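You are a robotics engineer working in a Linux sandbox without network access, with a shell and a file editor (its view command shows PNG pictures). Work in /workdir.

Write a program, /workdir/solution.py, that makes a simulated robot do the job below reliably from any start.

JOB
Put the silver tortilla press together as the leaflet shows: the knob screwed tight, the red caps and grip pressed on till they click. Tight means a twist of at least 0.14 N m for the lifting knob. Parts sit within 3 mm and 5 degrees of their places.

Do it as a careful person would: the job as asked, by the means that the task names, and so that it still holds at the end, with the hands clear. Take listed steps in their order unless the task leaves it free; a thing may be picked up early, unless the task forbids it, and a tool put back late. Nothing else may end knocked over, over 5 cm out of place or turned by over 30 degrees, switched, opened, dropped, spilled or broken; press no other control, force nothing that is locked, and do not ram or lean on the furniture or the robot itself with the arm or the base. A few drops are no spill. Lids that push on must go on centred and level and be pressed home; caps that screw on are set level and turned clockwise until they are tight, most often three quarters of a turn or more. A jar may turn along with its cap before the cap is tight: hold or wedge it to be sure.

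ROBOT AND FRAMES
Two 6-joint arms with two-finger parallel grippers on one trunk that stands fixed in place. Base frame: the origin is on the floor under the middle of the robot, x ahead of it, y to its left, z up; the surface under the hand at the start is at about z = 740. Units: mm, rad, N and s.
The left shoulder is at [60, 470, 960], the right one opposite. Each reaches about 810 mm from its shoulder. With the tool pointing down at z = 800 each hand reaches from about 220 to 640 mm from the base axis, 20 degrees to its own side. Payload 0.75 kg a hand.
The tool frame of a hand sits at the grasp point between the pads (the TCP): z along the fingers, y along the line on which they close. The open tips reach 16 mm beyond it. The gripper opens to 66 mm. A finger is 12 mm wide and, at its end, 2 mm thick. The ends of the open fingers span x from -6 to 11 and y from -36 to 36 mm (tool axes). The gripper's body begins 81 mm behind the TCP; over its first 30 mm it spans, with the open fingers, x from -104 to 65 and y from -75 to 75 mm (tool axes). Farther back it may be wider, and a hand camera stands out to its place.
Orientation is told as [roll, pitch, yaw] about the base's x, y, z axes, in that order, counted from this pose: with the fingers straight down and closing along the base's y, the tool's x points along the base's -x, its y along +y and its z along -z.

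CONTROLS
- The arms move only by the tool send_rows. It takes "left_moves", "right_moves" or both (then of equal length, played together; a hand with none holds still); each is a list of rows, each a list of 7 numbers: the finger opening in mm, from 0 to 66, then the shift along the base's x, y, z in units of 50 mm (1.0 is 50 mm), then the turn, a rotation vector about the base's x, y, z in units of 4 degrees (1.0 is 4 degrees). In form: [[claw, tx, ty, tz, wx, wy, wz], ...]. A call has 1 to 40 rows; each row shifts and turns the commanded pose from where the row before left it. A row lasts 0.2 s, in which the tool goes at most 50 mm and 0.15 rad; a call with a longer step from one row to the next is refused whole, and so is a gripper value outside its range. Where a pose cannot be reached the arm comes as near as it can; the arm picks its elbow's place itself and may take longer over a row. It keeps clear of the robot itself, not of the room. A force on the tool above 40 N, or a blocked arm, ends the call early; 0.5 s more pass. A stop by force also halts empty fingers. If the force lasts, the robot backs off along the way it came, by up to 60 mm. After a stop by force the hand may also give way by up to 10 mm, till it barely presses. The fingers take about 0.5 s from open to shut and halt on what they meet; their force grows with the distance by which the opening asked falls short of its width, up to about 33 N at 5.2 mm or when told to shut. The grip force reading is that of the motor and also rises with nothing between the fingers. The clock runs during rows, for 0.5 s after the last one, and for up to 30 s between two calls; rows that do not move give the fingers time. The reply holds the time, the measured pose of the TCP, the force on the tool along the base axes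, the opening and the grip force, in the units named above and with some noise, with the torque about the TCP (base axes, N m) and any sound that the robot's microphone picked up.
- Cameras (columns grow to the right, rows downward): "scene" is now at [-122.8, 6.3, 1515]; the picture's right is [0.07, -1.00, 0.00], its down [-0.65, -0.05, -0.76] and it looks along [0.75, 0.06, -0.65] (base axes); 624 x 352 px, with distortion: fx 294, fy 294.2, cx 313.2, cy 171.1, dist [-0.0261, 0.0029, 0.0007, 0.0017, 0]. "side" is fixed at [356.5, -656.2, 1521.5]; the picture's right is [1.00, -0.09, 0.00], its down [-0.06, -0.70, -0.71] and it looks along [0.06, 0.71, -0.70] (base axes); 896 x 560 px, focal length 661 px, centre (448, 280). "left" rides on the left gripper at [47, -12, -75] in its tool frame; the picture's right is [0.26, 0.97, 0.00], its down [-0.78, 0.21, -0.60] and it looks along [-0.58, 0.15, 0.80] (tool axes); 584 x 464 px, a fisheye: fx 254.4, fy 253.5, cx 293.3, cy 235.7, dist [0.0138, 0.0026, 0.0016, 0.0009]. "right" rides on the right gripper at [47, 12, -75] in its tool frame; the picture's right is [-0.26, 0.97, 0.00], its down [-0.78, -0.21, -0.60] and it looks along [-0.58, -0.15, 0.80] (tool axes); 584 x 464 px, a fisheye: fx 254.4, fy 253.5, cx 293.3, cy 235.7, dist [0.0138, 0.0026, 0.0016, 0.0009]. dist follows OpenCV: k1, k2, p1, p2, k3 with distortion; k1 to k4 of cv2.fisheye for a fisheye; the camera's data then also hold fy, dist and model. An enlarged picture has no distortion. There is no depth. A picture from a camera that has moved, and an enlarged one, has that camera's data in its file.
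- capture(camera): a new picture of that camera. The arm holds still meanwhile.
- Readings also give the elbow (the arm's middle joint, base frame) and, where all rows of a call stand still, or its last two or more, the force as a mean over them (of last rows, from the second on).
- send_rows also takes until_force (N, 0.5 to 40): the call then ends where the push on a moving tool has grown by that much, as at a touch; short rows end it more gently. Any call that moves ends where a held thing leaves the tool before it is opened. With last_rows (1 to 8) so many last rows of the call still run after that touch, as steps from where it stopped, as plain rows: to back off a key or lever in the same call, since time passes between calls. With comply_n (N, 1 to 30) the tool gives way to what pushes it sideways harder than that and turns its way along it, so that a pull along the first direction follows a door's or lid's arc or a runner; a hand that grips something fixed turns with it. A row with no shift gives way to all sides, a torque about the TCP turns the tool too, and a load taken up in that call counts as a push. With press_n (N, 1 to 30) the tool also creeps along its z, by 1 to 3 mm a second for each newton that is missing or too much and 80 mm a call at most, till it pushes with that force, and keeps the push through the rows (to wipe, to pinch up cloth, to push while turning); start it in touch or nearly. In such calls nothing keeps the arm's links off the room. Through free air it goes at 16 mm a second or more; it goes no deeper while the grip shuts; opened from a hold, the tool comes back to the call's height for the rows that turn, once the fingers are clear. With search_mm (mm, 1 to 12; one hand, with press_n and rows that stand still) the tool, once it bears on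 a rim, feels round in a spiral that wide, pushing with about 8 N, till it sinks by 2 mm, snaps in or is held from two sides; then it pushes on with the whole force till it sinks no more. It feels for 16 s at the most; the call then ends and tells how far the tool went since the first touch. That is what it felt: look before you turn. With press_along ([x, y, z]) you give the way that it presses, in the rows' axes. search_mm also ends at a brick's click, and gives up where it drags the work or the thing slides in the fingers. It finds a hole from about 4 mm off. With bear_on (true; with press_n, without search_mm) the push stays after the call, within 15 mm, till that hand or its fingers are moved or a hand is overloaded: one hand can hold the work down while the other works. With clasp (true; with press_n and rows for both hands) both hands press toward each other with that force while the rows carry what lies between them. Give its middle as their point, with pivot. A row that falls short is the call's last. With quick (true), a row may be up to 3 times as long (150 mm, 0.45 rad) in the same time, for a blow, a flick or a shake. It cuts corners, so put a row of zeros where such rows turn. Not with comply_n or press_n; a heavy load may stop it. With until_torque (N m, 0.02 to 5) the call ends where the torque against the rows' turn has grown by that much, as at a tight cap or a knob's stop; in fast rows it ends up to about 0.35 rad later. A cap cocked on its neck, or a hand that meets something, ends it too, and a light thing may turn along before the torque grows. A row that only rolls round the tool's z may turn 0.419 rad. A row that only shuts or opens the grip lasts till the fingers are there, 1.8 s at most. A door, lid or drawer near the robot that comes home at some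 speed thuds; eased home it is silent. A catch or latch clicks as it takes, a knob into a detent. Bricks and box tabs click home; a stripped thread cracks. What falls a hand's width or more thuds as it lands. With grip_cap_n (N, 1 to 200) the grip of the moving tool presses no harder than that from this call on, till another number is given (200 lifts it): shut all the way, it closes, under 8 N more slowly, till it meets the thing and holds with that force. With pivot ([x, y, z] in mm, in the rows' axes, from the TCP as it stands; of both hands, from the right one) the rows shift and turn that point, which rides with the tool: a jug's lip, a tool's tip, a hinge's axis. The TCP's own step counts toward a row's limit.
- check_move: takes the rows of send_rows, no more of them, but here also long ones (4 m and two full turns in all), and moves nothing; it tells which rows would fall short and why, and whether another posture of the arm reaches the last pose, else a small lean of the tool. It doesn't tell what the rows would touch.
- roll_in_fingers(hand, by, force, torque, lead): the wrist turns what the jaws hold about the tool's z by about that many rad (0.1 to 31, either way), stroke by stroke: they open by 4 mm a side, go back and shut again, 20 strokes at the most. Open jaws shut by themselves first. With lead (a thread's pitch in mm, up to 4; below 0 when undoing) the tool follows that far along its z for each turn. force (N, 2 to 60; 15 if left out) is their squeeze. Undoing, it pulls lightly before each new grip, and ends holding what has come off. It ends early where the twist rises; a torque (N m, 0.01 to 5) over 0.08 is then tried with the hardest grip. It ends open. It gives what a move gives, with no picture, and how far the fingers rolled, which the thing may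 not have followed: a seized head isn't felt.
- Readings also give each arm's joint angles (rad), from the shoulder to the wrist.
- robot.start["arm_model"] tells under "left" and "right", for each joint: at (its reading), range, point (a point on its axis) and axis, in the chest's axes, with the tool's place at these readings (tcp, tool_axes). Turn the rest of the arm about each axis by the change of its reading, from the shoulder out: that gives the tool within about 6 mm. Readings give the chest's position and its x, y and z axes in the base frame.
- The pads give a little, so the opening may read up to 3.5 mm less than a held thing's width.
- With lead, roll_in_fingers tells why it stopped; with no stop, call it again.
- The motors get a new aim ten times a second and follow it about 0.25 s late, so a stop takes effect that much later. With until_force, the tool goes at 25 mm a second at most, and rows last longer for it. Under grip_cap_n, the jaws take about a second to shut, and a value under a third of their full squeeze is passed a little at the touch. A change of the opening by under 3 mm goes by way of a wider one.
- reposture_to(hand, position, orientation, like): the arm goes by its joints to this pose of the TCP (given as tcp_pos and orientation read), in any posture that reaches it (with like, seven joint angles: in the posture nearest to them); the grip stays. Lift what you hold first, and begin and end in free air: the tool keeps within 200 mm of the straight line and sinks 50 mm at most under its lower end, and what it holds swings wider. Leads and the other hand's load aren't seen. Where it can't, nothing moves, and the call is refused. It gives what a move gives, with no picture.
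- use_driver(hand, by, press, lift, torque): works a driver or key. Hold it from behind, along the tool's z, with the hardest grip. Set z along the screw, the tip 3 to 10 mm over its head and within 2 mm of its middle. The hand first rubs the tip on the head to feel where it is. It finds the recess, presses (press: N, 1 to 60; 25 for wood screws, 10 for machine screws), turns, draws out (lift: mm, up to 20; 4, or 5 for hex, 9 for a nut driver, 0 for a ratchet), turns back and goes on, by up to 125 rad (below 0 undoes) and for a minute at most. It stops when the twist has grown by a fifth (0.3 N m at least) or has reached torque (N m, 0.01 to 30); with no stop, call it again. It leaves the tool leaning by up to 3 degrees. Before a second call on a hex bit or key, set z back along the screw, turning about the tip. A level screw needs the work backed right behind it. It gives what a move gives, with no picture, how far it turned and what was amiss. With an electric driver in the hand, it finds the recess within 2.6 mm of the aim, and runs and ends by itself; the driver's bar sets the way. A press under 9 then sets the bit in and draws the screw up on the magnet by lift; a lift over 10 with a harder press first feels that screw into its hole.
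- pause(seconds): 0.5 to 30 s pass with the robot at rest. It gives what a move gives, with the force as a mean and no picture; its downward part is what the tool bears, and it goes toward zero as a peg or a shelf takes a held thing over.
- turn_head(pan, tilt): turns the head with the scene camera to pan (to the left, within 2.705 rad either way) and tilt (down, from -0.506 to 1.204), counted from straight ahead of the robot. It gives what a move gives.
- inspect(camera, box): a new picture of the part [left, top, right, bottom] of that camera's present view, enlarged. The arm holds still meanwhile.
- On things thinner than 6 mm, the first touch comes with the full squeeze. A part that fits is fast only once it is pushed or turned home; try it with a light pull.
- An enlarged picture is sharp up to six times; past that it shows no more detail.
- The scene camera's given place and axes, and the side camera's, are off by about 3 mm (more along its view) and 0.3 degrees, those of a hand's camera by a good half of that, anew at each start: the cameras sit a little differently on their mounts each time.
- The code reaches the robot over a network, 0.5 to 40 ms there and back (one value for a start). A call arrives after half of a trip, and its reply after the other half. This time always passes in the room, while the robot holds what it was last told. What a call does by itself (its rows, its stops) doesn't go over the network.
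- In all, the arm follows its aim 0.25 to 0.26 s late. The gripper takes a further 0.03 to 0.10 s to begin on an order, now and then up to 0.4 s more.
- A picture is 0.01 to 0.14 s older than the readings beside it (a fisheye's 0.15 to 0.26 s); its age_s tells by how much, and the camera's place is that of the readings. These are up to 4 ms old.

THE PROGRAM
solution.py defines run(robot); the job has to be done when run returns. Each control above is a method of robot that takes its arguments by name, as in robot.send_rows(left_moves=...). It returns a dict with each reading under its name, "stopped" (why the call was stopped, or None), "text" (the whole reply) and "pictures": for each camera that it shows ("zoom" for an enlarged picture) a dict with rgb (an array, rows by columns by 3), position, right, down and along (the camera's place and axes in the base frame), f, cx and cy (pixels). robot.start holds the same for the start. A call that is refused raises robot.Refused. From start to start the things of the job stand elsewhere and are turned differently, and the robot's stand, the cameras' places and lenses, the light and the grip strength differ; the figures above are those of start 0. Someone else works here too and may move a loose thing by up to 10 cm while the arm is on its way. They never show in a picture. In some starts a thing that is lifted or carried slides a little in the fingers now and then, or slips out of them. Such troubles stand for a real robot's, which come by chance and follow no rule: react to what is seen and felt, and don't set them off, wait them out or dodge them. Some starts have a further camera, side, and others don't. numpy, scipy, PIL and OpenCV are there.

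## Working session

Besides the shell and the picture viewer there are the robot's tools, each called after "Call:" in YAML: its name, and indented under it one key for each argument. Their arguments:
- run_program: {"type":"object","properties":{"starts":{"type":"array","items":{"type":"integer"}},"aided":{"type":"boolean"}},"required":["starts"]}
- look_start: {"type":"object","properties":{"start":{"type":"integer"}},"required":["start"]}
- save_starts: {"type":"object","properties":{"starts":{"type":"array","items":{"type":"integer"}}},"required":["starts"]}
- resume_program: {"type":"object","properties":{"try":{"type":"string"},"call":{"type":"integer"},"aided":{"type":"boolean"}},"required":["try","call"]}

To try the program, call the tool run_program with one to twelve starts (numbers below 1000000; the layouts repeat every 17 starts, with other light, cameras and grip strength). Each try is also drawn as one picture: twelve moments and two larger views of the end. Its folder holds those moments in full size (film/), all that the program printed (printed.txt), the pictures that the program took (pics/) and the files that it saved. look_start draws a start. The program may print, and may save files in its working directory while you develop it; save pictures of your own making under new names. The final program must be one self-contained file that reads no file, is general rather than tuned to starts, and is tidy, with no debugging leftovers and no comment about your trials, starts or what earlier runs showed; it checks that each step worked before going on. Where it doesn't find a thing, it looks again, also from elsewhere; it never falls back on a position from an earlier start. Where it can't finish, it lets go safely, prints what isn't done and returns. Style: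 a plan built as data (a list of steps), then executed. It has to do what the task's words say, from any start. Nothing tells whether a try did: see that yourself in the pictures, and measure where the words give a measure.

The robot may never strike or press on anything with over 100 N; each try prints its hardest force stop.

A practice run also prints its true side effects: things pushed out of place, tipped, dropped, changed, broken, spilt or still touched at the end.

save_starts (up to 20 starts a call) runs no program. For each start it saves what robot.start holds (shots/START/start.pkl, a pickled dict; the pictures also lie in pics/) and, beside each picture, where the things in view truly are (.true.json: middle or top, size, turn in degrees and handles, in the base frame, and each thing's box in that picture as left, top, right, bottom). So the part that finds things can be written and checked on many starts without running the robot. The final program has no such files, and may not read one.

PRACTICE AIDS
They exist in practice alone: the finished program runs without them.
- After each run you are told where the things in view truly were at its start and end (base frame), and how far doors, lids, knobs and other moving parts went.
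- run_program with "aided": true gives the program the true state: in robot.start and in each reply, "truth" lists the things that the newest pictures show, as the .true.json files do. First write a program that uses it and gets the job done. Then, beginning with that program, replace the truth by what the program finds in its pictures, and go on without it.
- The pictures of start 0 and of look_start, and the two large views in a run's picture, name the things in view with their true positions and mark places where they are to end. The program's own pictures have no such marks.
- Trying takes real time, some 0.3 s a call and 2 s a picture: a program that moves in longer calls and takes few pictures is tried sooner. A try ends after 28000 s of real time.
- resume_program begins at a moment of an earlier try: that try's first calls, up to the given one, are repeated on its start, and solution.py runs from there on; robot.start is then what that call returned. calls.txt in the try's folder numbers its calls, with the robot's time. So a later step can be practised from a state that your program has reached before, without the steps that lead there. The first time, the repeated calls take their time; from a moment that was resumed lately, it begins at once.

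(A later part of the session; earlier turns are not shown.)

```bash
cd /workdir; cat src/k_job.py
```

```text
# ---- Moving parts about ----

def approach(hand, hold, place, sights):
    """Brings the open fingers to a part, looking twice on the way. place() is the part's pose as then known."""
    hand.claw, before = hold.opening, back(place() @ hold.T, 50)
    higher = shifted(before, 40 * Z * (1.2 + before[2, 2]))
    hand.go(higher if sights[0].parent is None and hand.posture(higher, 0.5) is not None else before)
    look([hand], sights, LOST)
    hand.way_out = -45 * hand.now[:3, 2]
    hand.slide(back(place() @ hold.T, 22), within=1.5)
    look([hand], sights)
    hand.slide(place() @ hold.T, step=10.0, within=1.0)


def take(hand, part, hold):
    """Goes to a part and pinches it."""
    approach(hand, hold, lambda: part.world, [part])
    hand.pinch(hold.grasp)


def straighten(hand, part, hold):
    """Shuts the fingers where the lever or its grip belongs, which swings the lever to the middle."""
    base, lever = part.root, part if part.kind is LEVER else part.parent
    approach(hand, hold, lambda: base.world @ part.seat.on_base, [base])
    hand.pinch(hold.grasp)
    lever.T = lever.seat.T


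def own(hand, part, hold):
    """From now on the pinched part goes with the hand."""
    part.attach(hand.tool, inv(hold.grasp.T))
    hand.held, part.seat = part, None


def draw(hand, poses, force):
    """Slides the held part through poses of its own, leading with the force that this takes."""
    tools = [T @ inv(hand.held.T) for T in poses]
    hand.exert = hand.exert * Z + force * unit((tools[-1] - hand.now)[:3, 3] * (1, 1, 0))
    hand.slide(*tools, step=12.0, touching=True)


def release(hand, T):
    """Leaves the held part loose, where it rests at about T."""
    part = hand.held
    part.attach(None, T)
    hand.let_go()
    look([hand], [part], LOST)


def pick(hand, part, hold):
    lift = lift_of(part)
    hand.other.go_home()
    take(hand, part, hold)
    own(hand, part, hold)
    if hold.drag is not None:
        draw(hand, [hold.drag @ hold.turn], 0.4 * part.kind.weight)
    hand.exert, hand.way_out = part.kind.weight * Z, None
    hand.slide(shifted(hand.now, lift), step=10.0, within=4.0)
    look([hand], [part])


def put(hand, T):
    """Sets the held part down at T."""
    def tool(height):
        return shifted(T, height * Z) @ inv(hand.held.T)

    hand.go(tool(45))
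    with suppress(Unseen):
        look([hand], [hand.held])
    hand.check_hold()
    hand.slide(tool(10), step=12.0, within=2.0)
    hand.slide(tool(-8), step=4.0, touching=True)
    release(hand, T)


class Job:
    """The hands, the parts, and the moving of parts about the bench."""

    def __init__(self, robot):
        self.robot, self.room = robot, Room()
        self.hands = [Hand(robot, side, robot.start, self.room) for side in ('left', 'right')]
        self.hands[0].other, self.hands[1].other = self.hands[::-1]
        self.head = Head(robot, self.room)
        self.room.parts = [Part(kind) for kind in (BASE, UPPER, LOWER, LEVER, PIN, PIN, GRIP, KNOB, CAP, CAP)]
        self.base, self.upper = self.room.parts[:2]
        self.base.seat, self.station, self.attempt = BASE_SEAT, None, 0

    def seated(self, seat):
        return next((part for part in self.room.parts if part.seat is seat), None)

    def loose(self):
        return [part for part in self.room.parts if part.seat is None and part.parent is None]

    def obstacles(self, *without):
        return self.room.obstacles(*without, *(hand.tool for hand in self.hands))

    def fixtures(self):
        """The obstacles that cannot be moved aside."""
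        return self.obstacles(self.base, *(p for p in self.loose() if not self.room.in_holder(p.kind, p.T)))

    def zone(self):
        """The patch of the bench that is kept free for building."""
        return [shadow(apply(self.base.T if self.station is None else self.station, WORKSPACE))]

    def go_home(self):
        for hand in sorted(self.hands, key=lambda h: -h.now[2, 3]):
            hand.go_home()

    def survey(self):
        """Finds the base and all loose parts; what the head misses from three bearings, the hands look for."""
        self.go_home()
        missing, seen = [self.base] + self.loose(), False
        for pan in (0.15, -0.2, 0.5):
            if missing and self.head.overlook(pan):
                seen = True
                self.head.locate(missing)
                missing = [part for part in missing if not part.found]
        if not seen:
            raise Trouble('the parts board is not in sight')
        for hand, x, y in [(h, x, -h.chain.sign * y) for h in self.hands for y in (80, 330) for x in (330, 520)]:
            if missing:
                missing = self.search(hand, vec(x, y, TABLE), missing)
        self.go_home()
        if missing:
            raise Trouble(f'the {missing[0].name} is nowhere to be seen')

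    def search(self, hand, spot, parts):
        """Looks for parts with a hand's camera from high above a spot; gives those that it does not see."""
        T = lookout(hand, spot, Z, hand.other.spheres(hand.other.home), 200)
        if T is None:
            return parts
        hand.other.go_home()
        hand.go(T, 20.0)
        hand.read(self.robot.pause(seconds=0.5))
        view = true_view(hand.shot())
        for part in parts:
            for T in candidates([view], self.room, part)[:4]:
                best = examine(view, self.room, part, T, hand.shapes())
                if best.score > 0.8 * part.kind.score and not part.found:
                    part.T, part.found = best.T, True
        return [part for part in parts if not part.found]

    def glance(self, part):
        """Has the nearer hand look at a part from above, if it can."""
        hand = min(self.hands, key=lambda h: norm(h.chain.shoulder - part.middle))
        hand.other.go_home()
        T = lookout(hand, part.middle, Z, hand.other.body(), 50 + 0.7 * part.solid.radius)
        if T is not None:
            hand.go(T, 10.0)
            look([hand], [part], LOST)

    def look_over(self, *parts):
        """Has both hands look at the press, each from its own side, and at some of its parts."""
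        self.go_home()
        eyes, spot = [], apply(self.base.T, 40 * Z)
        for hand in self.hands:
            T = lookout(hand, spot, Z - 0.7 * hand.chain.sign * Y, hand.other.body(), 130)
            if T is not None:
                hand.go(T, 10.0)
                eyes.append(hand)
        if not eyes:
            raise Trouble('no hand can look at the press')
        look(eyes, [self.base, *parts], LOST)

    def confirm(self, part):
        """Looks again for a part that should be in its seat; if the press shows without it, it counts as loose."""
        try:
            self.look_over(part)
        except Unseen:
            if self.base.score < 0.6 * BASE.score:
                raise
        if part.count > 10 and part.score < (0.68 if part.kind.round else 0.4) * part.kind.score:
            part.attach(None)
            part.seat, part.fast, part.seen_close = None, False, False
            raise Trouble(f'the {part.name} is not in its place')

    def goals(self, seat):
        """The holds that can put a part into its seat; if need be, ones that pass closer to the trunk."""
        base = self.base.T if self.station is None else self.station
        for spare, closer in ((1.0, 0), (0.4, 0), (0.4, 6), (0.1, 12)):
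            found = seat_holds(self.hands, seat, shifted(base, closer * X), self.fixtures(), spare)
            if found:
                break
        return found

    def small(self, but, socketed=False):
        """The small loose parts; socketed: the pins that still stand in their sockets count too."""
        return [p for p in self.loose() if p.kind.round and p not in but and (socketed or not self.room.in_holder(p.kind, p.T))]

    def picks(self, part, zone, busy=()):
        """The holds that lift a part, once the small parts in its way are moved aside and it is slid within reach."""
        stuck = 0
        for _ in range(8):
            found = picks_of(self.hands, part, self.obstacles())
            if found:
                return found
            small = self.small([part, *busy], stuck > 0)
            bare = self.obstacles(*small)
            blocked = picks_of(self.hands, part, bare)
            slide = None if blocked else cheapest(slides_of(self.hands, part, self.obstacles()).values())
            if slide is not None:
                slide.hand.other.go_home()
                take(slide.hand, part, slide)
                own(slide.hand, part, slide)
                draw(slide.hand, [slide.drag], 0.4 * part.kind.weight)
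                release(slide.hand, pose(part.world[:3, :3], (*part.world[:2, 3], slide.drag[2, 3])))
                continue
            hold = cheapest((blocked or slides_of(self.hands, part, bare)).values())
            if hold is not None:
                lane = [shadow(below(hold.spheres, 780), part.points(), part.points(hold.drag))]
                blocker = min(small, key=lambda p: apart(lane, p.points()))
                self.park(blocker, zone + lane + [shadow(blocker.points())], [part, *busy])
            elif stuck > 1:
                break
            else:
                stuck += 1
                self.glance(part)
        raise Trouble(f'no hand can pick up the {part.name}')

    def hop(self, part, picks, goals, zone):
        """Moves a part one rest nearer to the goal holds, or makes room for that; tells whether it could."""
        plan = next_hop(self.room, part, picks, goals, zone)
        if plan is None:
            return not part.kind.round and self.make_room(part, picks, goals, zone)
        hold, T, there = plan
        pick(hold.hand, part, hold)
        put(hold.hand, T @ there.turn)
        return True

    def make_room(self, part, picks, goals, zone):
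        """Moves the small parts away from where a big one could rest; tells whether there were any."""
        small = self.small([part])
        plan = next_hop(self.room, part, picks, goals, zone, small)
        if plan is None:
            return False
        _, T, there = plan
        lane = [shadow(below(there.spheres, 780), *(part.points(shifted(T, 16 * d)) for d in (X, -X, Y, -Y)))]
        blockers = [p for p in small if not outside(lane, p.kind, p.T)]
        for blocker in blockers:
            self.park(blocker, (zone or self.zone()) + lane, [part])
        return bool(blockers)

    def next_seat(self, kind):
        return next(seat for seat in SEATS if seat.kind is kind and self.seated(seat) is None)

    def park(self, part, zone, busy=(), ready=False):
        """Moves a part out of a zone, if possible to where it can be picked up for its seat without more ado.

        busy: the parts that it makes way for. ready: it has to lie so, even if it is out of the zone already."""
        goals = None
        for _ in range(5):
            clear = not busy and self.room.in_holder(part.kind, part.T) or outside(zone, part.kind, part.T)
            if clear and not ready:
                return
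            goals = goals or self.goals(self.next_seat(part.kind))
            picks = self.picks(part, zone, busy)
            if clear and (not goals or any(key in goals and picks[key].drag is None for key in picks)):
                return
            if not self.hop(part, picks, goals, zone):
                if clear:
                    return
                if not self.hop(part, picks, {}, zone):
                    break
        raise Trouble(f'there is no place to set the {part.name} aside')

    def clear(self, zone, but=None):
        """Moves all parts out of a zone, but for those that stand in their holders."""
        for part in sorted(self.loose(), key=lambda p: (p.kind.weight, p.middle[0])):
            if part is not but:
                self.park(part, zone)

    def fetch(self, seat):
        """Picks up a part for a seat, by way of other hands and grasps if need be; gives the hold for the seat."""
        self.clear(self.zone())
        goals = self.goals(seat)
        if not goals:
            raise Trouble(f'no hand can put the {seat.kind.name} in its place')
        shoulder = cheapest(goals.values()).hand.chain.shoulder
        part = min((p for p in self.loose() if p.kind is seat.kind),
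                   key=lambda p: norm(p.middle - shoulder) + 300 * (p.kind is CAP) * (1 - p.T[2, 2]))
        for _ in range(5):
            picks = self.picks(part, self.zone())
            key = min((k for k in picks if k in goals), key=lambda k: picks[k].cost + goals[k].cost, default=None)
            if key is not None:
                pick(key[0], part, picks[key])
                return goals[key]
            if not self.hop(part, picks, goals, []):
                break
        raise Trouble(f'the {part.name} cannot be grasped the way that its place needs')

    def put_away(self, hand):
        """Sets a held part down on a free spot, or else where it is."""
        part, obstacles, T = hand.held, self.obstacles(), inv(hand.held.T)
        hand.grasp = Grasp(apply(T, PINCH), T[:3, 2], T[:3, 1], hand.grasp.width, hand.grasp.slant)
        for zone in (self.zone(), []):
            for T in rests(self.room, part, [hand], zone, 6):
                hold = best_hold(hand, hand.grasp, part.kind, T, 45 * Z, obstacles, reach=LAY_REACH)
                if hold is not None:
                    return put(hand, T @ hold.turn)
        raise Trouble(f'there is no place to put the {part.name} down')

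    def lower(self, hand):
        """Lowers a held part straight down till it or the hand meets something, and lets it go."""
        body, obstacles, part = hand.body(), self.obstacles(), hand.held
        drop = next(d for d in range(0, 600, 3) if gap_to(body - (0, 0, d, 0), obstacles) < -3)
        with suppress(Trouble):
            hand.slide(shifted(hand.now, -drop * Z), step=6.0, touching=True)
        part.attach(None)
        part.seen_close = False
        hand.let_go()

    def free_hand(self, hand):
        """Gets a hand out of whatever it was doing."""
        part = hand.held
        if part is not None and (part is self.base or hand.claw > 0 or hand.width < 4 or part.seat is not None):
            part.attach(None) if part.seat in (None, BASE_SEAT) else part.attach(self.seated(part.seat.on), part.seat.T)
            part.seen_close, hand.held = False, None
        if hand.held is None and hand.grasp is not None:
            hand.let_go()
        elif hand.way_out is not None:
            way_out, hand.way_out = hand.way_out, None
            hand.slide(shifted(hand.now, way_out), step=6.0, touching=True)

    def recover(self):
        """After trouble, leaves the hands empty and clear."""
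        for hand in sorted(self.hands, key=lambda h: h.held is not None):
            hand.exert, hand.wring = hand.exert * Z, 0.0
            with suppress(Trouble, self.robot.Refused):
                self.free_hand(hand)
        for hand in sorted(self.hands, key=lambda h: h.held is not None):
            for rid in (self.put_away, self.put_away, self.put_away, self.lower, self.lower):
                with suppress(Trouble, self.robot.Refused):
                    if hand.grasp is not None:
                        self.free_hand(hand)
                    if hand.held is not None:
                        rid(hand)
                    hand.go_home()
```

```bash
cd /workdir; cat src/k_plan.py; cat src/k_kinds.py
```

```text
# ---- Planning grasps, rests and seats ----

HEAVY, LIFT_REACH, LAY_REACH = 3.0, 508.0, 545.0


class Hold:
    """A hand's grasp of a part at some pose: the part's turn under it, its cost and the room that the arm takes up."""

    def __init__(self, hand, grasp, turn, opening, cost, spheres):
        self.hand, self.grasp, self.turn, self.opening = hand, grasp, turn, opening
        self.T, self.cost, self.spheres = turn @ grasp.T, cost, spheres
        self.drag = self.helper = None


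def cheapest(options):
    return min(options, key=lambda option: option.cost, default=None)


def strain(hand, poses, postures):
    """How awkward the poses are for the arm and for its camera."""
    q, stretch = np.array(postures), max(hand.chain.stretch(T) for T in poses)
    return ((max(0, stretch - 555) / 30) ** 2 + 6 * max(0, 0.55 - q[:, 4].min()) + 3 * max(0, np.abs(q[:, [3, 5]]).max() - 2.5)
            + 0.1 * abs(q[0, 3]) + 0.03 * abs(q[0, 5]) + 2 * max(0, poses[0][2, :3] @ hand.mount[:3, 2] + 0.35))


def best_hold(hand, grasp, kind, T, way, obstacles, play=22.0, roll=0.15, reach=LIFT_REACH, spare=1.0, skew=0):
    """The best turn of a grasp on a part at T, for the hand to come in and to move on by the way; or None.

    skew: the fingers come in turned by so many degrees, and turn the part as they shut."""
    options, best, opening = [], None, min(66.0, grasp.width + play)
    pinch = pose(None, apply(grasp.T, PINCH))
    turns = np.array([pinch @ turn(a) @ inv(pinch) for a in (skew, -skew)]) if skew else kind.turns
    tools = T @ turns @ grasp.T
    for i in np.flatnonzero((tools[:, 2, 2] < -0.2) & (np.abs(tools[:, 2, 1]) < roll)):
        poses = [tools[i], back(tools[i], 50), shifted(tools[i], way)]
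        burden = hand.chain.leverage(tools[i]) * (kind.weight > HEAVY)
        if burden < reach and hand.chain.stretch(tools[i]) < 615:
            postures = [hand.posture(A, spare) for A in poses]
            if all(q is not None for q in postures) and np.ptp(postures, axis=0).max() < 1.2:
                cost = strain(hand, poses, postures) + grasp.cost + max(0, burden - 490) / 8 * (reach < np.inf)
                options.append((cost, i, postures))
    for cost, i, postures in sorted(options, key=lambda option: option[0]):
        if best is not None and cost + 0.35 > best.cost:
            break
        spheres = [hand.spheres(postures[0], opening)]
        gap = gap_to(spheres[0], obstacles, 6.0)
        if gap > 0.5:
            spheres += [hand.spheres(q, opening) for q in postures[1:]]
            spheres.append((spheres[0] + spheres[1]) / 2)
            gap = gap_to(np.vstack(spheres[1:]), obstacles, gap)
        if gap > 0.5:
            spheres = np.vstack(spheres)
            cost += 2 / (gap + 1) + (14 - gap_to(spheres[spheres[:, 3] > 14], obstacles, 14.0)) / 7
            if best is None or cost < best.cost:
                best = Hold(hand, grasp, turns[i], opening, cost, spheres)
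    return best


def all_holds(hands, grasps, kind, T, way, obstacles, **options):
    """The possible holds by their (hand, grasp)."""
    found = {(hand, grasp): best_hold(hand, grasp, kind, T, way, obstacles, **options) for hand in hands for grasp in grasps}
    return {key: hold for key, hold in found.items() if hold is not None}


def unrolled(kind, T):
    """The same pose of a lying round part, rolled about its axis so that its y axis is level."""
    if not kind.round or abs(T[2, 2]) > 0.9:
        return T
    return pose(tool_frame(T[:3, 2], np.cross(Z, T[:3, 2])), T[:3, 3])


def lift_of(part):
    """How far a part is raised when it is picked up: a standing pin has to clear its socket."""
    return Z * (70 if part.kind is PIN and part.world[2, 2] > 0.9 else 45)


def drags(hand, part):
    """Poses to which a part can be slid, straight and towards the hand's side, shortest first; each with its cost."""
    T = part.world
    toward = unit((hand.chain.shoulder - T[:3, 3]) * (1, 1, 0))
    moves = [(far + 0.4 * abs(swerve) + abs(yaw), far, swerve, yaw) for far in range(30, 320, 20)
             for swerve in both_ways(0, 17, 35, 52, 70) for yaw in both_ways(0, 25, 50)]
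    return [(cost / 150, shifted(pose(rot(Z * np.radians(yaw)) @ T[:3, :3], T[:3, 3]), far * turn(swerve)[:3, :3] @ toward))
            for cost, far, swerve, yaw in sorted(moves)]


def slides_free(room, part, end, obstacles, hold=None):
    """Whether a part, or else the hand that holds it, stays clear of things while the part is slid to a pose."""
    T = part.world
    spheres = as_spheres(part.points(), 0.0) if hold is None else hold.spheres[:2 * len(FINGER) + len(PALM) + 1]
    up = Z * (9 + max(0, room.on_floor(part.middle)[2] - part.points()[:, 2].min()))
    for s in np.linspace(1, 0, int(norm((end - T)[:3, 3]) // 20) + 2, endpoint=False):
        moved = apply(between(T, end, s) @ inv(T), spheres[:, :3]) + up
        if gap_to(np.c_[moved, spheres[:, 3] + 7 * min(1, 2 * s)], obstacles, 1.0) <= 0:
            return False
    return True


def picks_of(hands, part, obstacles):
    """The holds by which a part can be lifted; a heavy one that lies far out is first dragged nearer."""
    kind, T, way = part.kind, unrolled(part.kind, part.world), lift_of(part)
    part.attach(part.parent, T if part.parent is None else part.T)
    found = all_holds(hands, kind.grasps, kind, T, way, obstacles, reach=np.inf)
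    if kind.weight < HEAVY:
        for roll, spare in ((0.15, 0.4), (0.3, 0.3)):
            found = found or all_holds(hands, kind.grasps, kind, T, way, obstacles, play=11.0, roll=roll, spare=spare)
        return found
    beside = [o for o in obstacles if o[1] is not part.solid]
    options = {hand: drags(hand, part) for hand in {hand for hand, _ in found}}
    free = cache(lambda hand, i: slides_free(hand.room, part, options[hand][i][1], beside))
    for (hand, grasp), hold in list(found.items()):
        if hand.chain.leverage(T @ hold.T) <= LIFT_REACH:
            hold.cost += max(0, hand.chain.leverage(T @ hold.T) - 490) / 8
        else:
            for i, (cost, end) in enumerate(options[hand]):
                if hand.chain.leverage(end @ hold.T) < LIFT_REACH - 15 and free(hand, i) \
                        and slides_free(hand.room, part, end, beside, hold) \
                        and all(best_hold(hand, grasp, kind, between(T, end, s), way, beside, reach=np.inf) for s in (1, 0.5)):
                    hold.cost, hold.drag = hold.cost + 1 + cost, end
                    break
            else:
                del found[hand, grasp]
    return found


def slides_of(hands, part, obstacles):
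    """Holds that cannot lift a part but slide it to where it can be grasped well."""
    kind, T, room = part.kind, part.world, hands[0].room
    beside = [o for o in obstacles if o[1] is not part.solid]

    def slides(hand, holds, reach):
        for cost, end in drags(hand, part) if holds else []:
            if room.inward(end[:3, 3]) > 30 and min(hand.chain.stretch(end @ g.T) for g in kind.grasps) < 555 \
                    and slides_free(room, part, end, beside) \
                    and all_holds([hand], kind.grasps, kind, end, lift_of(part), beside + [(inv(end), kind.solid)], reach=reach):
                found = {key: hold for key, hold in holds.items() if slides_free(room, part, end, beside, hold)
                         and best_hold(*key, kind, end, 0 * Z, beside, roll=0.3, reach=np.inf)}
                for hold in found.values():
                    hold.cost, hold.drag = hold.cost + cost, end
                if found:
                    return found
        return {}

    for skew in (0, 14, 26):
        holds = {hand: all_holds([hand], kind.hauls, kind, T, 0 * Z, obstacles, play=22 + skew / 2, roll=0.3, reach=np.inf,
                                 spare=0.5, skew=skew) for hand in hands}
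        for reach in (LIFT_REACH + 20, np.inf):
            found = {key: hold for hand in hands for key, hold in slides(hand, holds[hand], reach).items()}
            if found:
                return found
    return {}


def outside(zone, kind, T, margin=8.0):
    """Whether a part at T leaves the zone free; hands reach over low parts, but not over a standing grip."""
    points = apply(T, kind.points)
    return apart(zone, points[::3]) > margin + 85 * (points[:, 2].max() > 810)


def rests(room, part, hands, zone, count, ignored=()):
    """Free resting poses for a part outside a zone, at so many places that lie well for all of the hands."""
    kind, obstacles, found, taken = part.kind, room.obstacles(part, *ignored), [], []
    places = room.places(20.0)
    cost = sum((np.linalg.norm((places - h.chain.shoulder)[:, :2], axis=1) - 400) ** 2 for h in hands) \
        + 30 * np.linalg.norm(places - part.middle, axis=1)
    ring = as_spheres(np.zeros((1, 3)), 17 if kind.solid.radius > 60 else 30)
    for place in places[np.argsort(cost)]:
        if all(norm(place - other) > 55 for other in taken) and apart(zone, [place]) > 15 \
                and gap_to(ring + (*(place + Z * (ring[0, 3] + 1)), 0), obstacles, 1.0) > 0:
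            for stand in kind.stands(30, [tilt for tilt in kind.tilts if tilt < 180 or part.world[2, 2] < -0.9]):
                T = unrolled(kind, shifted(stand, place))
                points = part.points(T) * (1, 1, 0) + Z * (place[2] + ring[0, 3] + 1)
                if (place[2] == TABLE or room.inward(points).min() > 14) and outside(zone, kind, T, 24) \
                        and gap_to(as_spheres(points, ring[0, 3]), obstacles, 1.0) > 0:
                    found.append(T)
                    taken = [p for p in taken if p is not place] + [place]
            if len(taken) == count:
                break
    return found


def next_hop(room, part, picks, goals, zone, ignored=()):
    """The pick, the resting pose and the hold there that bring a part nearest to being picked by one of the goal holds.

    Its last rest lies outside the zone. Without goals, any rest outside the zone will do."""
    kind, first = part.kind, cheapest(picks.values()).hand
    both, obstacles = (first, first.other), room.obstacles(part, first.tool, first.other.tool, *ignored)
    places = [T for hands in (both[:1], both[1:], both) for T in rests(room, part, hands, zone, 4 * len(hands), ignored)]

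    @cache
    def hold(i, key):
        return best_hold(*key, kind, places[i], 45 * Z, obstacles + [(inv(places[i]), kind.solid)])

    def toll(i):
        """Lying round parts may roll."""
        return 4 * (kind.round and abs(places[i][2, 2]) < 0.9) + norm(places[i][:3, 3] - part.middle) / 600

    def costs_from_rests(values):
        """What the rest of the way costs from each place, given what it costs once the part is in each grasp."""
        costs = {i: [hold(i, key).cost + value for key, value in values.items() if hold(i, key)] for i in range(len(places))}
        return {i: min(options) + toll(i) for i, options in costs.items() if options}

    if goals:
        onward = costs_from_rests({key: goal.cost for key, goal in goals.items()})
    else:
        onward = {i: toll(i) for i in range(len(places))}
    for level in range(3):
        ways = [(picks[key].cost + hold(i, key).cost + cost, i, key)
                for i, cost in onward.items() for key in picks if hold(i, key)]
        if ways:
            _, i, key = min(ways, key=lambda way: way[0])
            return picks[key], places[i], hold(i, key)
        if level == 2 or not onward:
            return None
        keys = [(hand, grasp) for hand in both for grasp in kind.grasps]
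        costs = {key: [hold(i, key).cost + cost + 3 for i, cost in onward.items() if hold(i, key)] for key in keys}
        places += rests(room, part, both, [], 5, ignored) if zone and level == 0 else []
        onward = {**costs_from_rests({key: min(options) for key, options in costs.items() if options}), **onward}


class Seat:
    """Where a part belongs, as a pose on the part of another seat, with z pointing the way out.

    play: how far the seated part can shift and turn about its tip. mouth: how far out it first meets the other part.
    hover: from how far out it comes in. slants: those of the grasps that can put it there, each with a cost.
    backed: the grasps with which the other hand can hold the part that it goes on.
    spot and views: what the other hand's camera watches, and from where."""

    def __init__(self, kind, on, T, play, hover, mouth, slants=None, tip=(0, 0, 0), backed=(), spot=None, views=(Z,)):
        self.kind, self.on, self.T, self.play, self.tip = kind, on, T, play, np.array(tip, float)
        self.hover, self.mouth, self.backed, self.views = hover, mouth, backed, np.array(views)
        self.grasps = {g: slants[g.slant] if slants else 0
                       for g in kind.grasps if not g.cost and (not slants or g.slant in slants)}
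        self.on_base = T if on is None else on.on_base @ T
        self.spot = apply(self.on_base, self.tip + mouth * Z) if spot is None else np.array(spot, float)


def pin_seat(y, z):
    return Seat(PIN, BASE_SEAT, pose(rot(Y * -np.pi / 2), (35.8, y, z)), (1.5, 1.5, 3, 0.03, 0.03, 0), 80, 60,
                {-48: 4, -60: 0.7, -75: 0}, views=[vec(-0.2, k, 0.9) for k in (1, -1)])


def cap_seat(pin):
    return Seat(CAP, pin, pose(rot(X * np.pi), 11.3 * Z), (0.5, 0.5, 3, 0.01, 0.01, 0), 36, 11.5,
                {a: max(abs(a) - 40, 0) / 8 for a in SLANTS[:7]}, backed=PIN.grasps[:11])


BASE_SEAT = Seat(BASE, None, np.eye(4), None, 0, 0)
LOWER_SEAT = Seat(LOWER, BASE_SEAT, pose(None, DISC_Z * Z), (1.5, 1.5, 0.4, 0.004, 0.004, 0.05), 55, 5, spot=(0, 0, 30))
UPPER_SEAT = Seat(UPPER, BASE_SEAT, pose(None, (0, -0.4, 31.6)), (1, 1.4, 0.6, 0.005, 0.005, 0.03), 58, 24,
                  tip=(0, 110.4, 11.7), views=[vec(k * 0.4, 0.4, 1) for k in (1, -1)])
HINGE_PIN = pin_seat(FORK, HINGE_Z)
HINGE_CAP = cap_seat(HINGE_PIN)
KNOB_SEAT = Seat(KNOB, UPPER_SEAT, pose(None, STUD), (0.5, 0.5, 4, 0.01, 0.01, 0), 34, 11.9, {0: 0})
LEVER_SEAT = Seat(LEVER, BASE_SEAT, pose(rot(X * -0.01), (0, -FORK, PIVOT_Z)), (0.4, 2, 0.3, 0.008, 0.02, 0.03), 55, 24,
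                  views=[vec(k * 0.7, -0.1, 1) for k in (1, -1)])
PIVOT_PIN = pin_seat(-FORK, PIVOT_Z)
PIVOT_CAP = cap_seat(PIVOT_PIN)
GRIP_SEAT = Seat(GRIP, LEVER_SEAT, pose(rot(X * -np.pi / 2), 164.5 * Y), (0.5, 0.5, 3, 0.01, 0.01, 0), 55, 35.5,
                 backed=[g for y in (115, 80) for g in flat_grasps(vec(0, y, -1), X, 13.8, LEANS)[::2]])
SEATS = [BASE_SEAT, LOWER_SEAT, UPPER_SEAT, HINGE_PIN, HINGE_CAP, KNOB_SEAT, LEVER_SEAT, PIVOT_PIN, PIVOT_CAP, GRIP_SEAT]


def seat_holds(hands, seat, base, obstacles, spare=1.0):
    """The holds that put a part into its seat when the base stands at that pose, the press built up to there."""
    obstacles = obstacles + [(inv(base @ s.on_base), s.kind.solid) for s in SEATS[:SEATS.index(seat) + 1]]
    T, options = base @ seat.on_base, dict(play=15.0, roll=0.9, reach=LAY_REACH + 15 * (1 - spare), spare=spare)
    found = all_holds(hands, seat.grasps, seat.kind, T, seat.hover * T[:3, 2], obstacles, **options)
    for hold in found.values():
        hold.cost += seat.grasps[hold.grasp]
    if seat.backed and found:
        others, T = {hand.other for hand, _ in found}, base @ seat.on.on_base
        helpers = all_holds(others, seat.backed, seat.on.kind, T, 0 * Z, obstacles, **options)
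        for key, hold in list(found.items()):
            hold.helper = next((h for h in sorted(helpers.values(), key=lambda h: h.cost)
                                if h.hand is not hold.hand and gap_between(h.spheres, hold.spheres) > 22), None)
            if hold.helper is None:
                del found[key]
            else:
                hold.cost += hold.helper.cost
    return found


def lookout(hand, point, sides, busy, nearest=85):
    """A free pose from which the hand's camera sees a point, from one of the sides and past the busy spheres; or None."""
    obstacles, options, best = hand.room.obstacles(hand.tool, hand.other.tool), [], (np.inf, None)
    for side in (rot(Z * a) @ X for a in np.arange(18) * np.pi / 9):
        for R in (tool_frame(lean(tilt, side), np.cross(Z, side)) @ rot(Z * k * np.pi / 2)
                  for tilt in (15, 35, 55) for k in range(4)):
            for distance in nearest + vec(0, 45, 90):
                T = pose(R, point - distance * R[:, 2])
                eye = apply(T, hand.mount[:3, 3])
                options.append((3 * (1 - (unit(sides) @ unit(eye - point)).max()) + distance / 200, T, eye))
    for cost, T, eye in sorted(options, key=lambda option: option[0]):
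        q = hand.posture(T, 1.0) if cost < best[0] else None
        sight = np.c_[np.linspace(eye, point + 40 * unit(eye - point), 10), np.linspace(0, 10, 10)]
        if q is not None and gap_between(sight, busy) > 0:
            spheres, cost = hand.spheres(q, 66), cost + 0.3 * strain(hand, [T], [q])
            if cost < best[0] and gap_between(spheres, busy) > 40 and gap_to(spheres, obstacles) > 25:
                best = cost, T
    return best[1]
# ---- The sorts of parts and their grasps ----

PINCH = vec(0.7, 0, 11)


class Grasp:
    """The tool's pose on a part, with the pads pinching it at a point where it is so wide; a shallow one has a cost."""

    def __init__(self, point, approach, closing, width, slant, cost=0):
        R = tool_frame(approach, closing)
        self.T, self.width, self.slant, self.cost = pose(R, point - R @ PINCH), width, slant, cost


def lean(degrees, toward):
    return np.sin(np.radians(degrees)) * toward - np.cos(np.radians(degrees)) * Z


def flat_grasps(point, closing, width, slants, roll=0):
    """Pinches of two upright faces, the hand either way round."""
    R = rot(np.cross(Z, closing) * np.radians(roll))
    return [Grasp(point, R @ lean(a, np.cross(Z, closing)), k * R @ closing, width + abs(roll) / 5, a, abs(roll) / 7)
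            for a in slants for k in (1, -1)]


def round_grasps(height, width, slants, cost=0):
    """Pinches of a round part; at slant 0 the fingers point along it, to the end that goes on first."""
    return [Grasp(height * Z, lean(a, X), Y, width, a, cost) for a in slants]


class Kind:
    """A sort of part: its shape, its weight, the score of a sure sighting, the tilts at which it rests, the turns
    that leave it the same, its grasps, further grasps that only serve to slide it, and the piece of it that has a tone."""

    def __init__(self, name, solid, weight, score, tilts, turns, grasps, hauls=(), patch=None):
        self.name, self.solid, self.weight, self.score, self.tilts = name, solid, weight, score, tilts
        self.turns, self.grasps, self.hauls, self.patch = np.array(turns), grasps, hauls, patch or solid
        self.points = solid.edges[::len(solid.edges) // 90 + 1, :3]
        self.round = len(turns) > 2

    def stands(self, step, tilts=None):
        """Its resting poses about the origin, a step in degrees apart."""
        found = []
        for tilt in self.tilts if tilts is None else tilts:
            for yaw in [0] if self.round and tilt % 180 == 0 else np.arange(0, 360, step):
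                R = rot(Z * np.radians(yaw)) @ rot(X * np.radians(tilt))
                x, y, _ = R @ self.solid.centre
                found.append(pose(R, (-x, -y, -(self.solid.edges[:, :3] @ R[2]).min())))
        return found


def both_ways(*angles):
    return [k * a for a in angles for k in ((1, -1) if a else (1,))]


LEANS, SLANTS = both_ways(0, 15, 30, 40, 50, 58), both_ways(0, 20, 40, 48, 60, 75, 90, 115, 135, 150, 180)
SAME, ROUND = [turn(0)], [turn(a) for a in range(0, 360, 15)]
BASE = Kind('base', base_solid(), 16, 0.48, (0,), SAME, [],
            flat_grasps(vec(0, -FORK, 56), X, 48.4, LEANS) + flat_grasps(vec(0, FORK, 38), X, 48.4, LEANS))
LOWER = Kind('lower plate', lower_solid(), 1.2, 0.72, (0,), [turn(0), turn(180)], flat_grasps(vec(97, 0, 15), X, 12.1, LEANS))
UPPER = Kind('upper plate', upper_solid(), 6.4, 0.62, (0,), SAME, flat_grasps(vec(0, 12, 22), X, 11.6, LEANS),
             [g for roll in (0, 14, -14)
              for point, width in ((vec(0, 12, 27), 11.6), (vec(0, -58, 26), 11.6), (vec(0, 110, 13), 32))
              for g in flat_grasps(point, X, width, LEANS[3:], roll)])
LEVER = Kind('lever', lever_solid(), 0.9, 0.62, (-1.4,), [turn(0), pose(rot(Y * np.pi))],
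             flat_grasps(vec(0, 35, -1), X, 13.8, LEANS)[1::2], flat_grasps(vec(0, 135, -1), X, 13.8, LEANS),
             patch=Solid(6.0, 'grey').box((-5, 5), (30, 200), (5, 7)).done())
PIN = Kind('pin', pin_solid(), 0.3, 0.54, (83.3,), ROUND, round_grasps(74, 21.8, SLANTS[:-6]),
           patch=Solid(1.6, 'dark').rod((0, 0, 0), Z, (60, 80), 10.9).done())
CAP = Kind('cap', cap_solid(), 0.1, 0.66, (0, 90, 180), ROUND,
           round_grasps(14, 21.8, SLANTS[:-8]) + round_grasps(7, 21.8, SLANTS[-6:-1])
           + round_grasps(17.5, 21.8, both_ways(45, 55), 6) + round_grasps(10, 21.8, both_ways(103, 116), 3))
GRIP = Kind('grip', grip_solid(), 0.3, 0.75, (0, 90), ROUND, round_grasps(50, 24, SLANTS[:-6]))
KNOB = Kind('knob', knob_solid(), 0.2, 0.58, (0, 69.5, 90, 180), ROUND,
            round_grasps(22.5, 29.6, SLANTS[:-6]) + round_grasps(17, 29.6, SLANTS[-6:-2]))
FEET = np.array([(x, y, 0.0) for x in (-56, 56) for y in (-56, 56)])
BOARD = Solid(12.0).box((-165, 165), (-390, 390), (TABLE, BOARD_TOP), 1.0, 0.3).done()
```

```bash
cd /workdir; ls runs/051_start102/pics | grep png | awk -F_ '$1>=280 && $1<=335' | tr '\n' ' '; echo; sed -n '262,332p' runs/051_start102/calls.txt | tr '\n' ';'; echo; cat dev/stress2.py; sed -n 1,200p dev/fake.py
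```

```text
280_left.png 284_left.png 285_right.png 289_left.png 290_right.png 297_left.png 298_right.png 303_left.png 304_right.png 310_right.png 313_scene.png 314_zoom.png 315_zoom.png 316_zoom.png 317_zoom.png 318_zoom.png 319_zoom.png 320_zoom.png 321_zoom.png 322_zoom.png 323_zoom.png 324_zoom.png 325_zoom.png 326_zoom.png 327_zoom.png 328_zoom.png 329_zoom.png 331_zoom.png 332_zoom.png 333_zoom.png 334_zoom.png 335_zoom.png 
262 387.5 s send_rows;263 388.4 s send_rows;264 389.3 s send_rows;265 390.2 s send_rows;266 391.5 s send_rows;267 392.5 s pause;268 392.6 s capture;269 392.6 s capture;270 393.8 s send_rows;271 394.7 s send_rows;272 396.0 s send_rows;273 397.0 s pause;274 397.0 s capture;275 397.0 s capture;276 403.9 s send_rows;277 406.8 s send_rows;278 407.7 s send_rows;279 408.7 s pause;280 408.7 s capture;281 414.6 s send_rows;282 415.6 s turn_head;283 415.6 s capture;284 415.7 s inspect;285 417.8 s inspect;286 418.9 s inspect;287 419.7 s inspect;288 420.2 s inspect;289 420.6 s inspect;290 420.9 s inspect;291 421.6 s inspect;292 421.8 s inspect;293 422.0 s inspect;294 422.0 s inspect;295 422.0 s inspect;296 422.0 s inspect;297 422.0 s inspect;298 422.1 s inspect;299 443.3 s inspect;300 444.4 s inspect;301 445.7 s inspect;302 446.8 s inspect;303 448.0 s inspect;304 449.3 s inspect;305 450.6 s inspect;306 451.8 s inspect;307 456.4 s send_rows;308 457.4 s pause;309 457.4 s capture;310 461.1 s send_rows;311 462.1 s pause;312 462.1 s capture;313 466.8 s send_rows;314 467.8 s turn_head;315 467.8 s capture;316 467.9 s inspect;317 469.5 s inspect;318 470.6 s inspect;319 471.4 s inspect;320 471.8 s inspect;321 472.3 s inspect;322 472.7 s inspect;323 473.4 s inspect;324 473.6 s inspect;325 477.4 s send_rows;326 478.4 s pause;327 478.4 s capture;328 481.7 s send_rows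;329 482.7 s pause;330 482.7 s capture;331 487.3 s send_rows;332 488.3 s turn_head;
"""stress2.py a b: dry runs in which the part that a hand heads for is moved"""
import sys; _a=sys.argv[1:]; sys.argv=sys.argv[:1]; __name__='x'
exec(open('/workdir/dev/fake.py').read())
_sv=Job.survey
def survey(job):
    first=not job.base.found; _sv(job)
    if first: job.room.shift(np.r_[RNG.normal(size=2)*4,0])
Job.survey=survey
def move(room,p):
    for _ in range(200):
        a=RNG.uniform(0,6.3); d=RNG.uniform(50,100)*vec(np.cos(a),np.sin(a),0)
        T=shifted(pose(rot(Z*RNG.normal()*0.2)@p.T[:3,:3],p.T[:3,3]),d); pts=p.points(T)
        z0=room.on_floor(p.middle)[2]; inw=room.inward(pts)
        ok=(inw.min()>0)==(z0>TABLE) and (inw.min()>0 or inw.max()<-3)
        m=apply(T,p.solid.centre)
        if ok and m[0]<max(p.middle[0],640) and pts[:,0].min()>200 and gap_to(as_spheres(p.points(T)+20*Z,12),room.obstacles(p))>0:
            say(f'[moved {p.name} {where(p.T)}->{where(T)}]'); p.T=T; return True
_take=take
def take(h,p,hold):
    if p.seat is None and p.parent is None and not h.room.in_holder(p.kind,p.T) and LEFT[0]>0 and RNG.random()<(0.4 if p.kind in (UPPER,LEVER,LOWER) else 0.08) and move(h.room,p):
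        LEFT[0]-=1; raise Unseen('moved')
    _take(h,p,hold)
_r2=Job.recover
Job.recover=lambda s: _rec(s) if str(sys.exc_info()[1])=='moved' else _r2(s)
def release(hand,T):
    k=hand.held.kind; yaw=RNG.normal()*(0.1 if k is UPPER else 0.04)
    _rel(hand,shifted(pose(rot(Z*yaw)@T[:3,:3],T[:3,3]),np.r_[RNG.normal(size=2)*2.5,RNG.normal()*0.7]))
for seed in ([int(x) for x in _a[1:]] if _a[0]=='s' else range(int(_a[0]),int(_a[1]))):
    RNG=np.random.default_rng(seed); r=Robot(seed%17); r.n=seed; t0=time.time(); del OUT[:]; LEFT=[2]
    try: run(r)
    except SystemExit: pass
    except Exception: say(traceback.format_exc())
    print(f'== {seed} ({seed%17}): cpu {time.time()-t0:.0f} sim {r.clock:.0f} looks {r.looks}',''.join(OUT).replace('\n   ',' | '),flush=True)
"""Kinematic dry run: python3 dev/fake.py N..."""
import sys,pickle,time,os,traceback
os.environ['OMP_NUM_THREADS']='1'
for m in 'geom cam solid fit kin arm parts kinds room hand find look plan haul job steps'.split():
    exec(compile(open(f'/workdir/src/k_{m}.py').read(),f'/workdir/src/k_{m}.py','exec'))
np.set_printoptions(precision=0,suppress=True,linewidth=200)
def where(T):
    tilt=np.degrees(np.arccos(np.clip(T[2,2],-1,1))); a=T[:3,2] if 45<tilt<135 else T[:3,0]
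    return f'({T[0,3]:.0f},{T[1,3]:.0f},{np.degrees(np.arctan2(a[1],a[0])):.0f}'+(f' t{tilt:.0f})' if tilt>15 else ')')
class Robot:
    class Refused(Exception): pass
    def __init__(s,n):
        s.n=n; s.lay=pickle.load(open(f'/workdir/dev/lay/{n}.pkl','rb')); st=pickle.load(open(f'/workdir/shots/{n}/start.pkl','rb'))
        s.q={k:np.delete(st[k+'_joint angles'],2) for k in('left','right')}; s.ch={k:Chain(k) for k in s.q}; s.w={k:66. for k in s.q}
        s.T={k:s.ch[k].forward(s.q[k]) for k in s.q}; s.clock=0; s.turned=0; s.looks=0
        s.start=dict(s.reply(),pictures=st['pictures'])
    def reply(s,stopped=None,heard=None,tw=0):
        r=dict(stopped=stopped,text='',heard=heard)
        for k in s.q:
            T=s.T[k]; r.update({k+'_tcp_pos':T[:3,3].copy(),k+'_orientation':Rotation.from_matrix(T[:3,:3]@DOWN).as_euler('xyz'),k+'_joint angles':np.insert(s.q[k],2,0),k+'_wrist_torque':-tw*T[:3,2],k+'_gripper_width':s.w[k]})
        return r
    def reposture_to(s,**k): return s.reply()
    def capture(s,camera): return dict(s.reply(),pictures=s.start['pictures'])
    def pause(s,seconds): s.clock+=seconds; return s.reply()
    def send_rows(s,left_moves=None,right_moves=None,until_torque=None,**o):
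        heard=None
        for k,rows,h in zip(('left','right'),(left_moves,right_moves),JOB.hands):
            if rows is None: continue
            assert len(rows)<=40
            s.clock+=.2*len(rows)+.5
            s.q[k]=h.aim.copy(); s.T[k]=s.ch[k].forward(s.q[k]); s.w[k]=rows[-1][0] or h.grasp.width
            if norm(h.exert)>8 and left_moves and right_moves: heard='snap'
        if until_torque: s.turned+=1
        return s.reply('torque' if until_torque and s.turned>7 else None,heard,0.3*(s.turned>7))
BAND*=0
def look(hands,parts,span=NEAR):
    hands[0].robot.looks+=len(hands); hands[0].robot.clock+=.5
    for p in hands[0].room.parts:
        p.score=0.8
        if isinstance(p.parent,Part) and p.seat: p.T=p.seat.T
def check_stance(*a): pass
def survey(job):
    job.go_home()
    if not job.base.found:
        job.room.lay_out(job.robot.lay[0])
        for p,(n,T) in zip(job.room.parts,job.robot.lay[1]): p.T,p.found=T,True
Job.survey=survey
_init=Job.__init__
def init(s,r):
    global JOB; JOB=s; _init(s,r)
Job.__init__=init
OUT=[]
def say(t): OUT.append(t)
_pick,_put,_own,_leave,_ct,_rec,_draw,_rel=pick,put,own,Fitting.leave,carry_through,Job.recover,draw,release
def own(h,p,hold): say(f'\n   {h.side[0].upper()} {p.name[:5]}{where(p.world)} s{hold.grasp.slant} c{hold.cost:.1f}'); _own(h,p,hold)
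def draw(h,poses,f): _draw(h,poses,f); say(f' drag{where(h.held.world)}'+'^'*bool(h.exert[2]>5))
def put(h,T): say(f' ->{where(T)}'); _put(h,T)
def leave(s): say(f' =>c{s.hold.cost:.1f}'+(f' rho{s.hand.chain.leverage(s.hand.now):.0f}' if s.part.kind is UPPER else '')+' w'*(len(s.eyes)>1)); _leave(s)
Fitting.leave=leave
_push=Fitting.push
Fitting.push=lambda s,p,roll=0.: _push(s,(p[0],p[1],max(p[2],0)),roll)
Arm.band=lambda s,q: np.zeros(6)
_ins=Fitting.insert
Fitting.insert=lambda s,d: (_ins(s,d),s.push((0,0,0)))
_chk=check
def _check(job,seat):
    l=job.seated(LEVER_SEAT); l.T=l.T@pose(rot(Z*0.03)); _lt=lies_true; n=[0]
    def once(p,a): n[0]+=1; return n[0]>1
    globals()['lies_true']=once
    try: _chk(job,seat)
    finally: globals()['lies_true']=_lt
PLAN[-1]=(PLAN[-1][0],_check,PLAN[-1][2])
_str=straighten
def straighten(h,p,hold): say(f' [{h.side[0]} {p.name} y{hold.grasp.T[1,3]:.0f} s{hold.grasp.slant} c{hold.cost:.1f}]'); _str(h,p,hold)
def rec(s):
    if sys.exc_info()[1]:
        say('\n !!! '+str(sys.exc_info()[1])+' @ '+' '.join(f'{f.name}:{f.lineno}' for f in traceback.extract_tb(sys.exc_info()[2])[1:]))
        pickle.dump([(p.world,p.seat and SEATS.index(p.seat)) for p in s.room.parts]+[(h.q,h.width,h.claw) for h in s.hands],open(f'/tmp/fail{s.robot.n}.pkl','wb'))
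        raise SystemExit
    _rec(s)
Job.recover=rec
def failed(n):
    job=Job(Robot(n)); job.survey(); st=pickle.load(open(f'/tmp/fail{n}.pkl','rb'))
    for p,(T,i) in zip(job.room.parts,st): p.T,p.seat=T,None if i is None else SEATS[i]
    for p in job.room.parts:
        if p.seat not in (None,BASE_SEAT): p.attach(job.seated(p.seat.on))
    for h,(q,w,c) in zip(job.hands,st[-2:]): job.robot.q[h.side]=q; job.robot.T[h.side]=h.chain.forward(q); job.robot.w[h.side]=w; h.claw=c
    for h in job.hands: h.read(job.robot.reply()); h.rest()
    return job
if __name__=='__main__':
  for n in map(int,sys.argv[1:]):
    r=Robot(n); t0=time.time(); del OUT[:]
    try: run(r)
    except SystemExit: pass
    except Exception: say(traceback.format_exc())
    print(f'== {n}: cpu {time.time()-t0:.0f} sim {r.clock:.0f} looks {r.looks}',''.join(OUT).replace('\n   ',' | '),flush=True)
```

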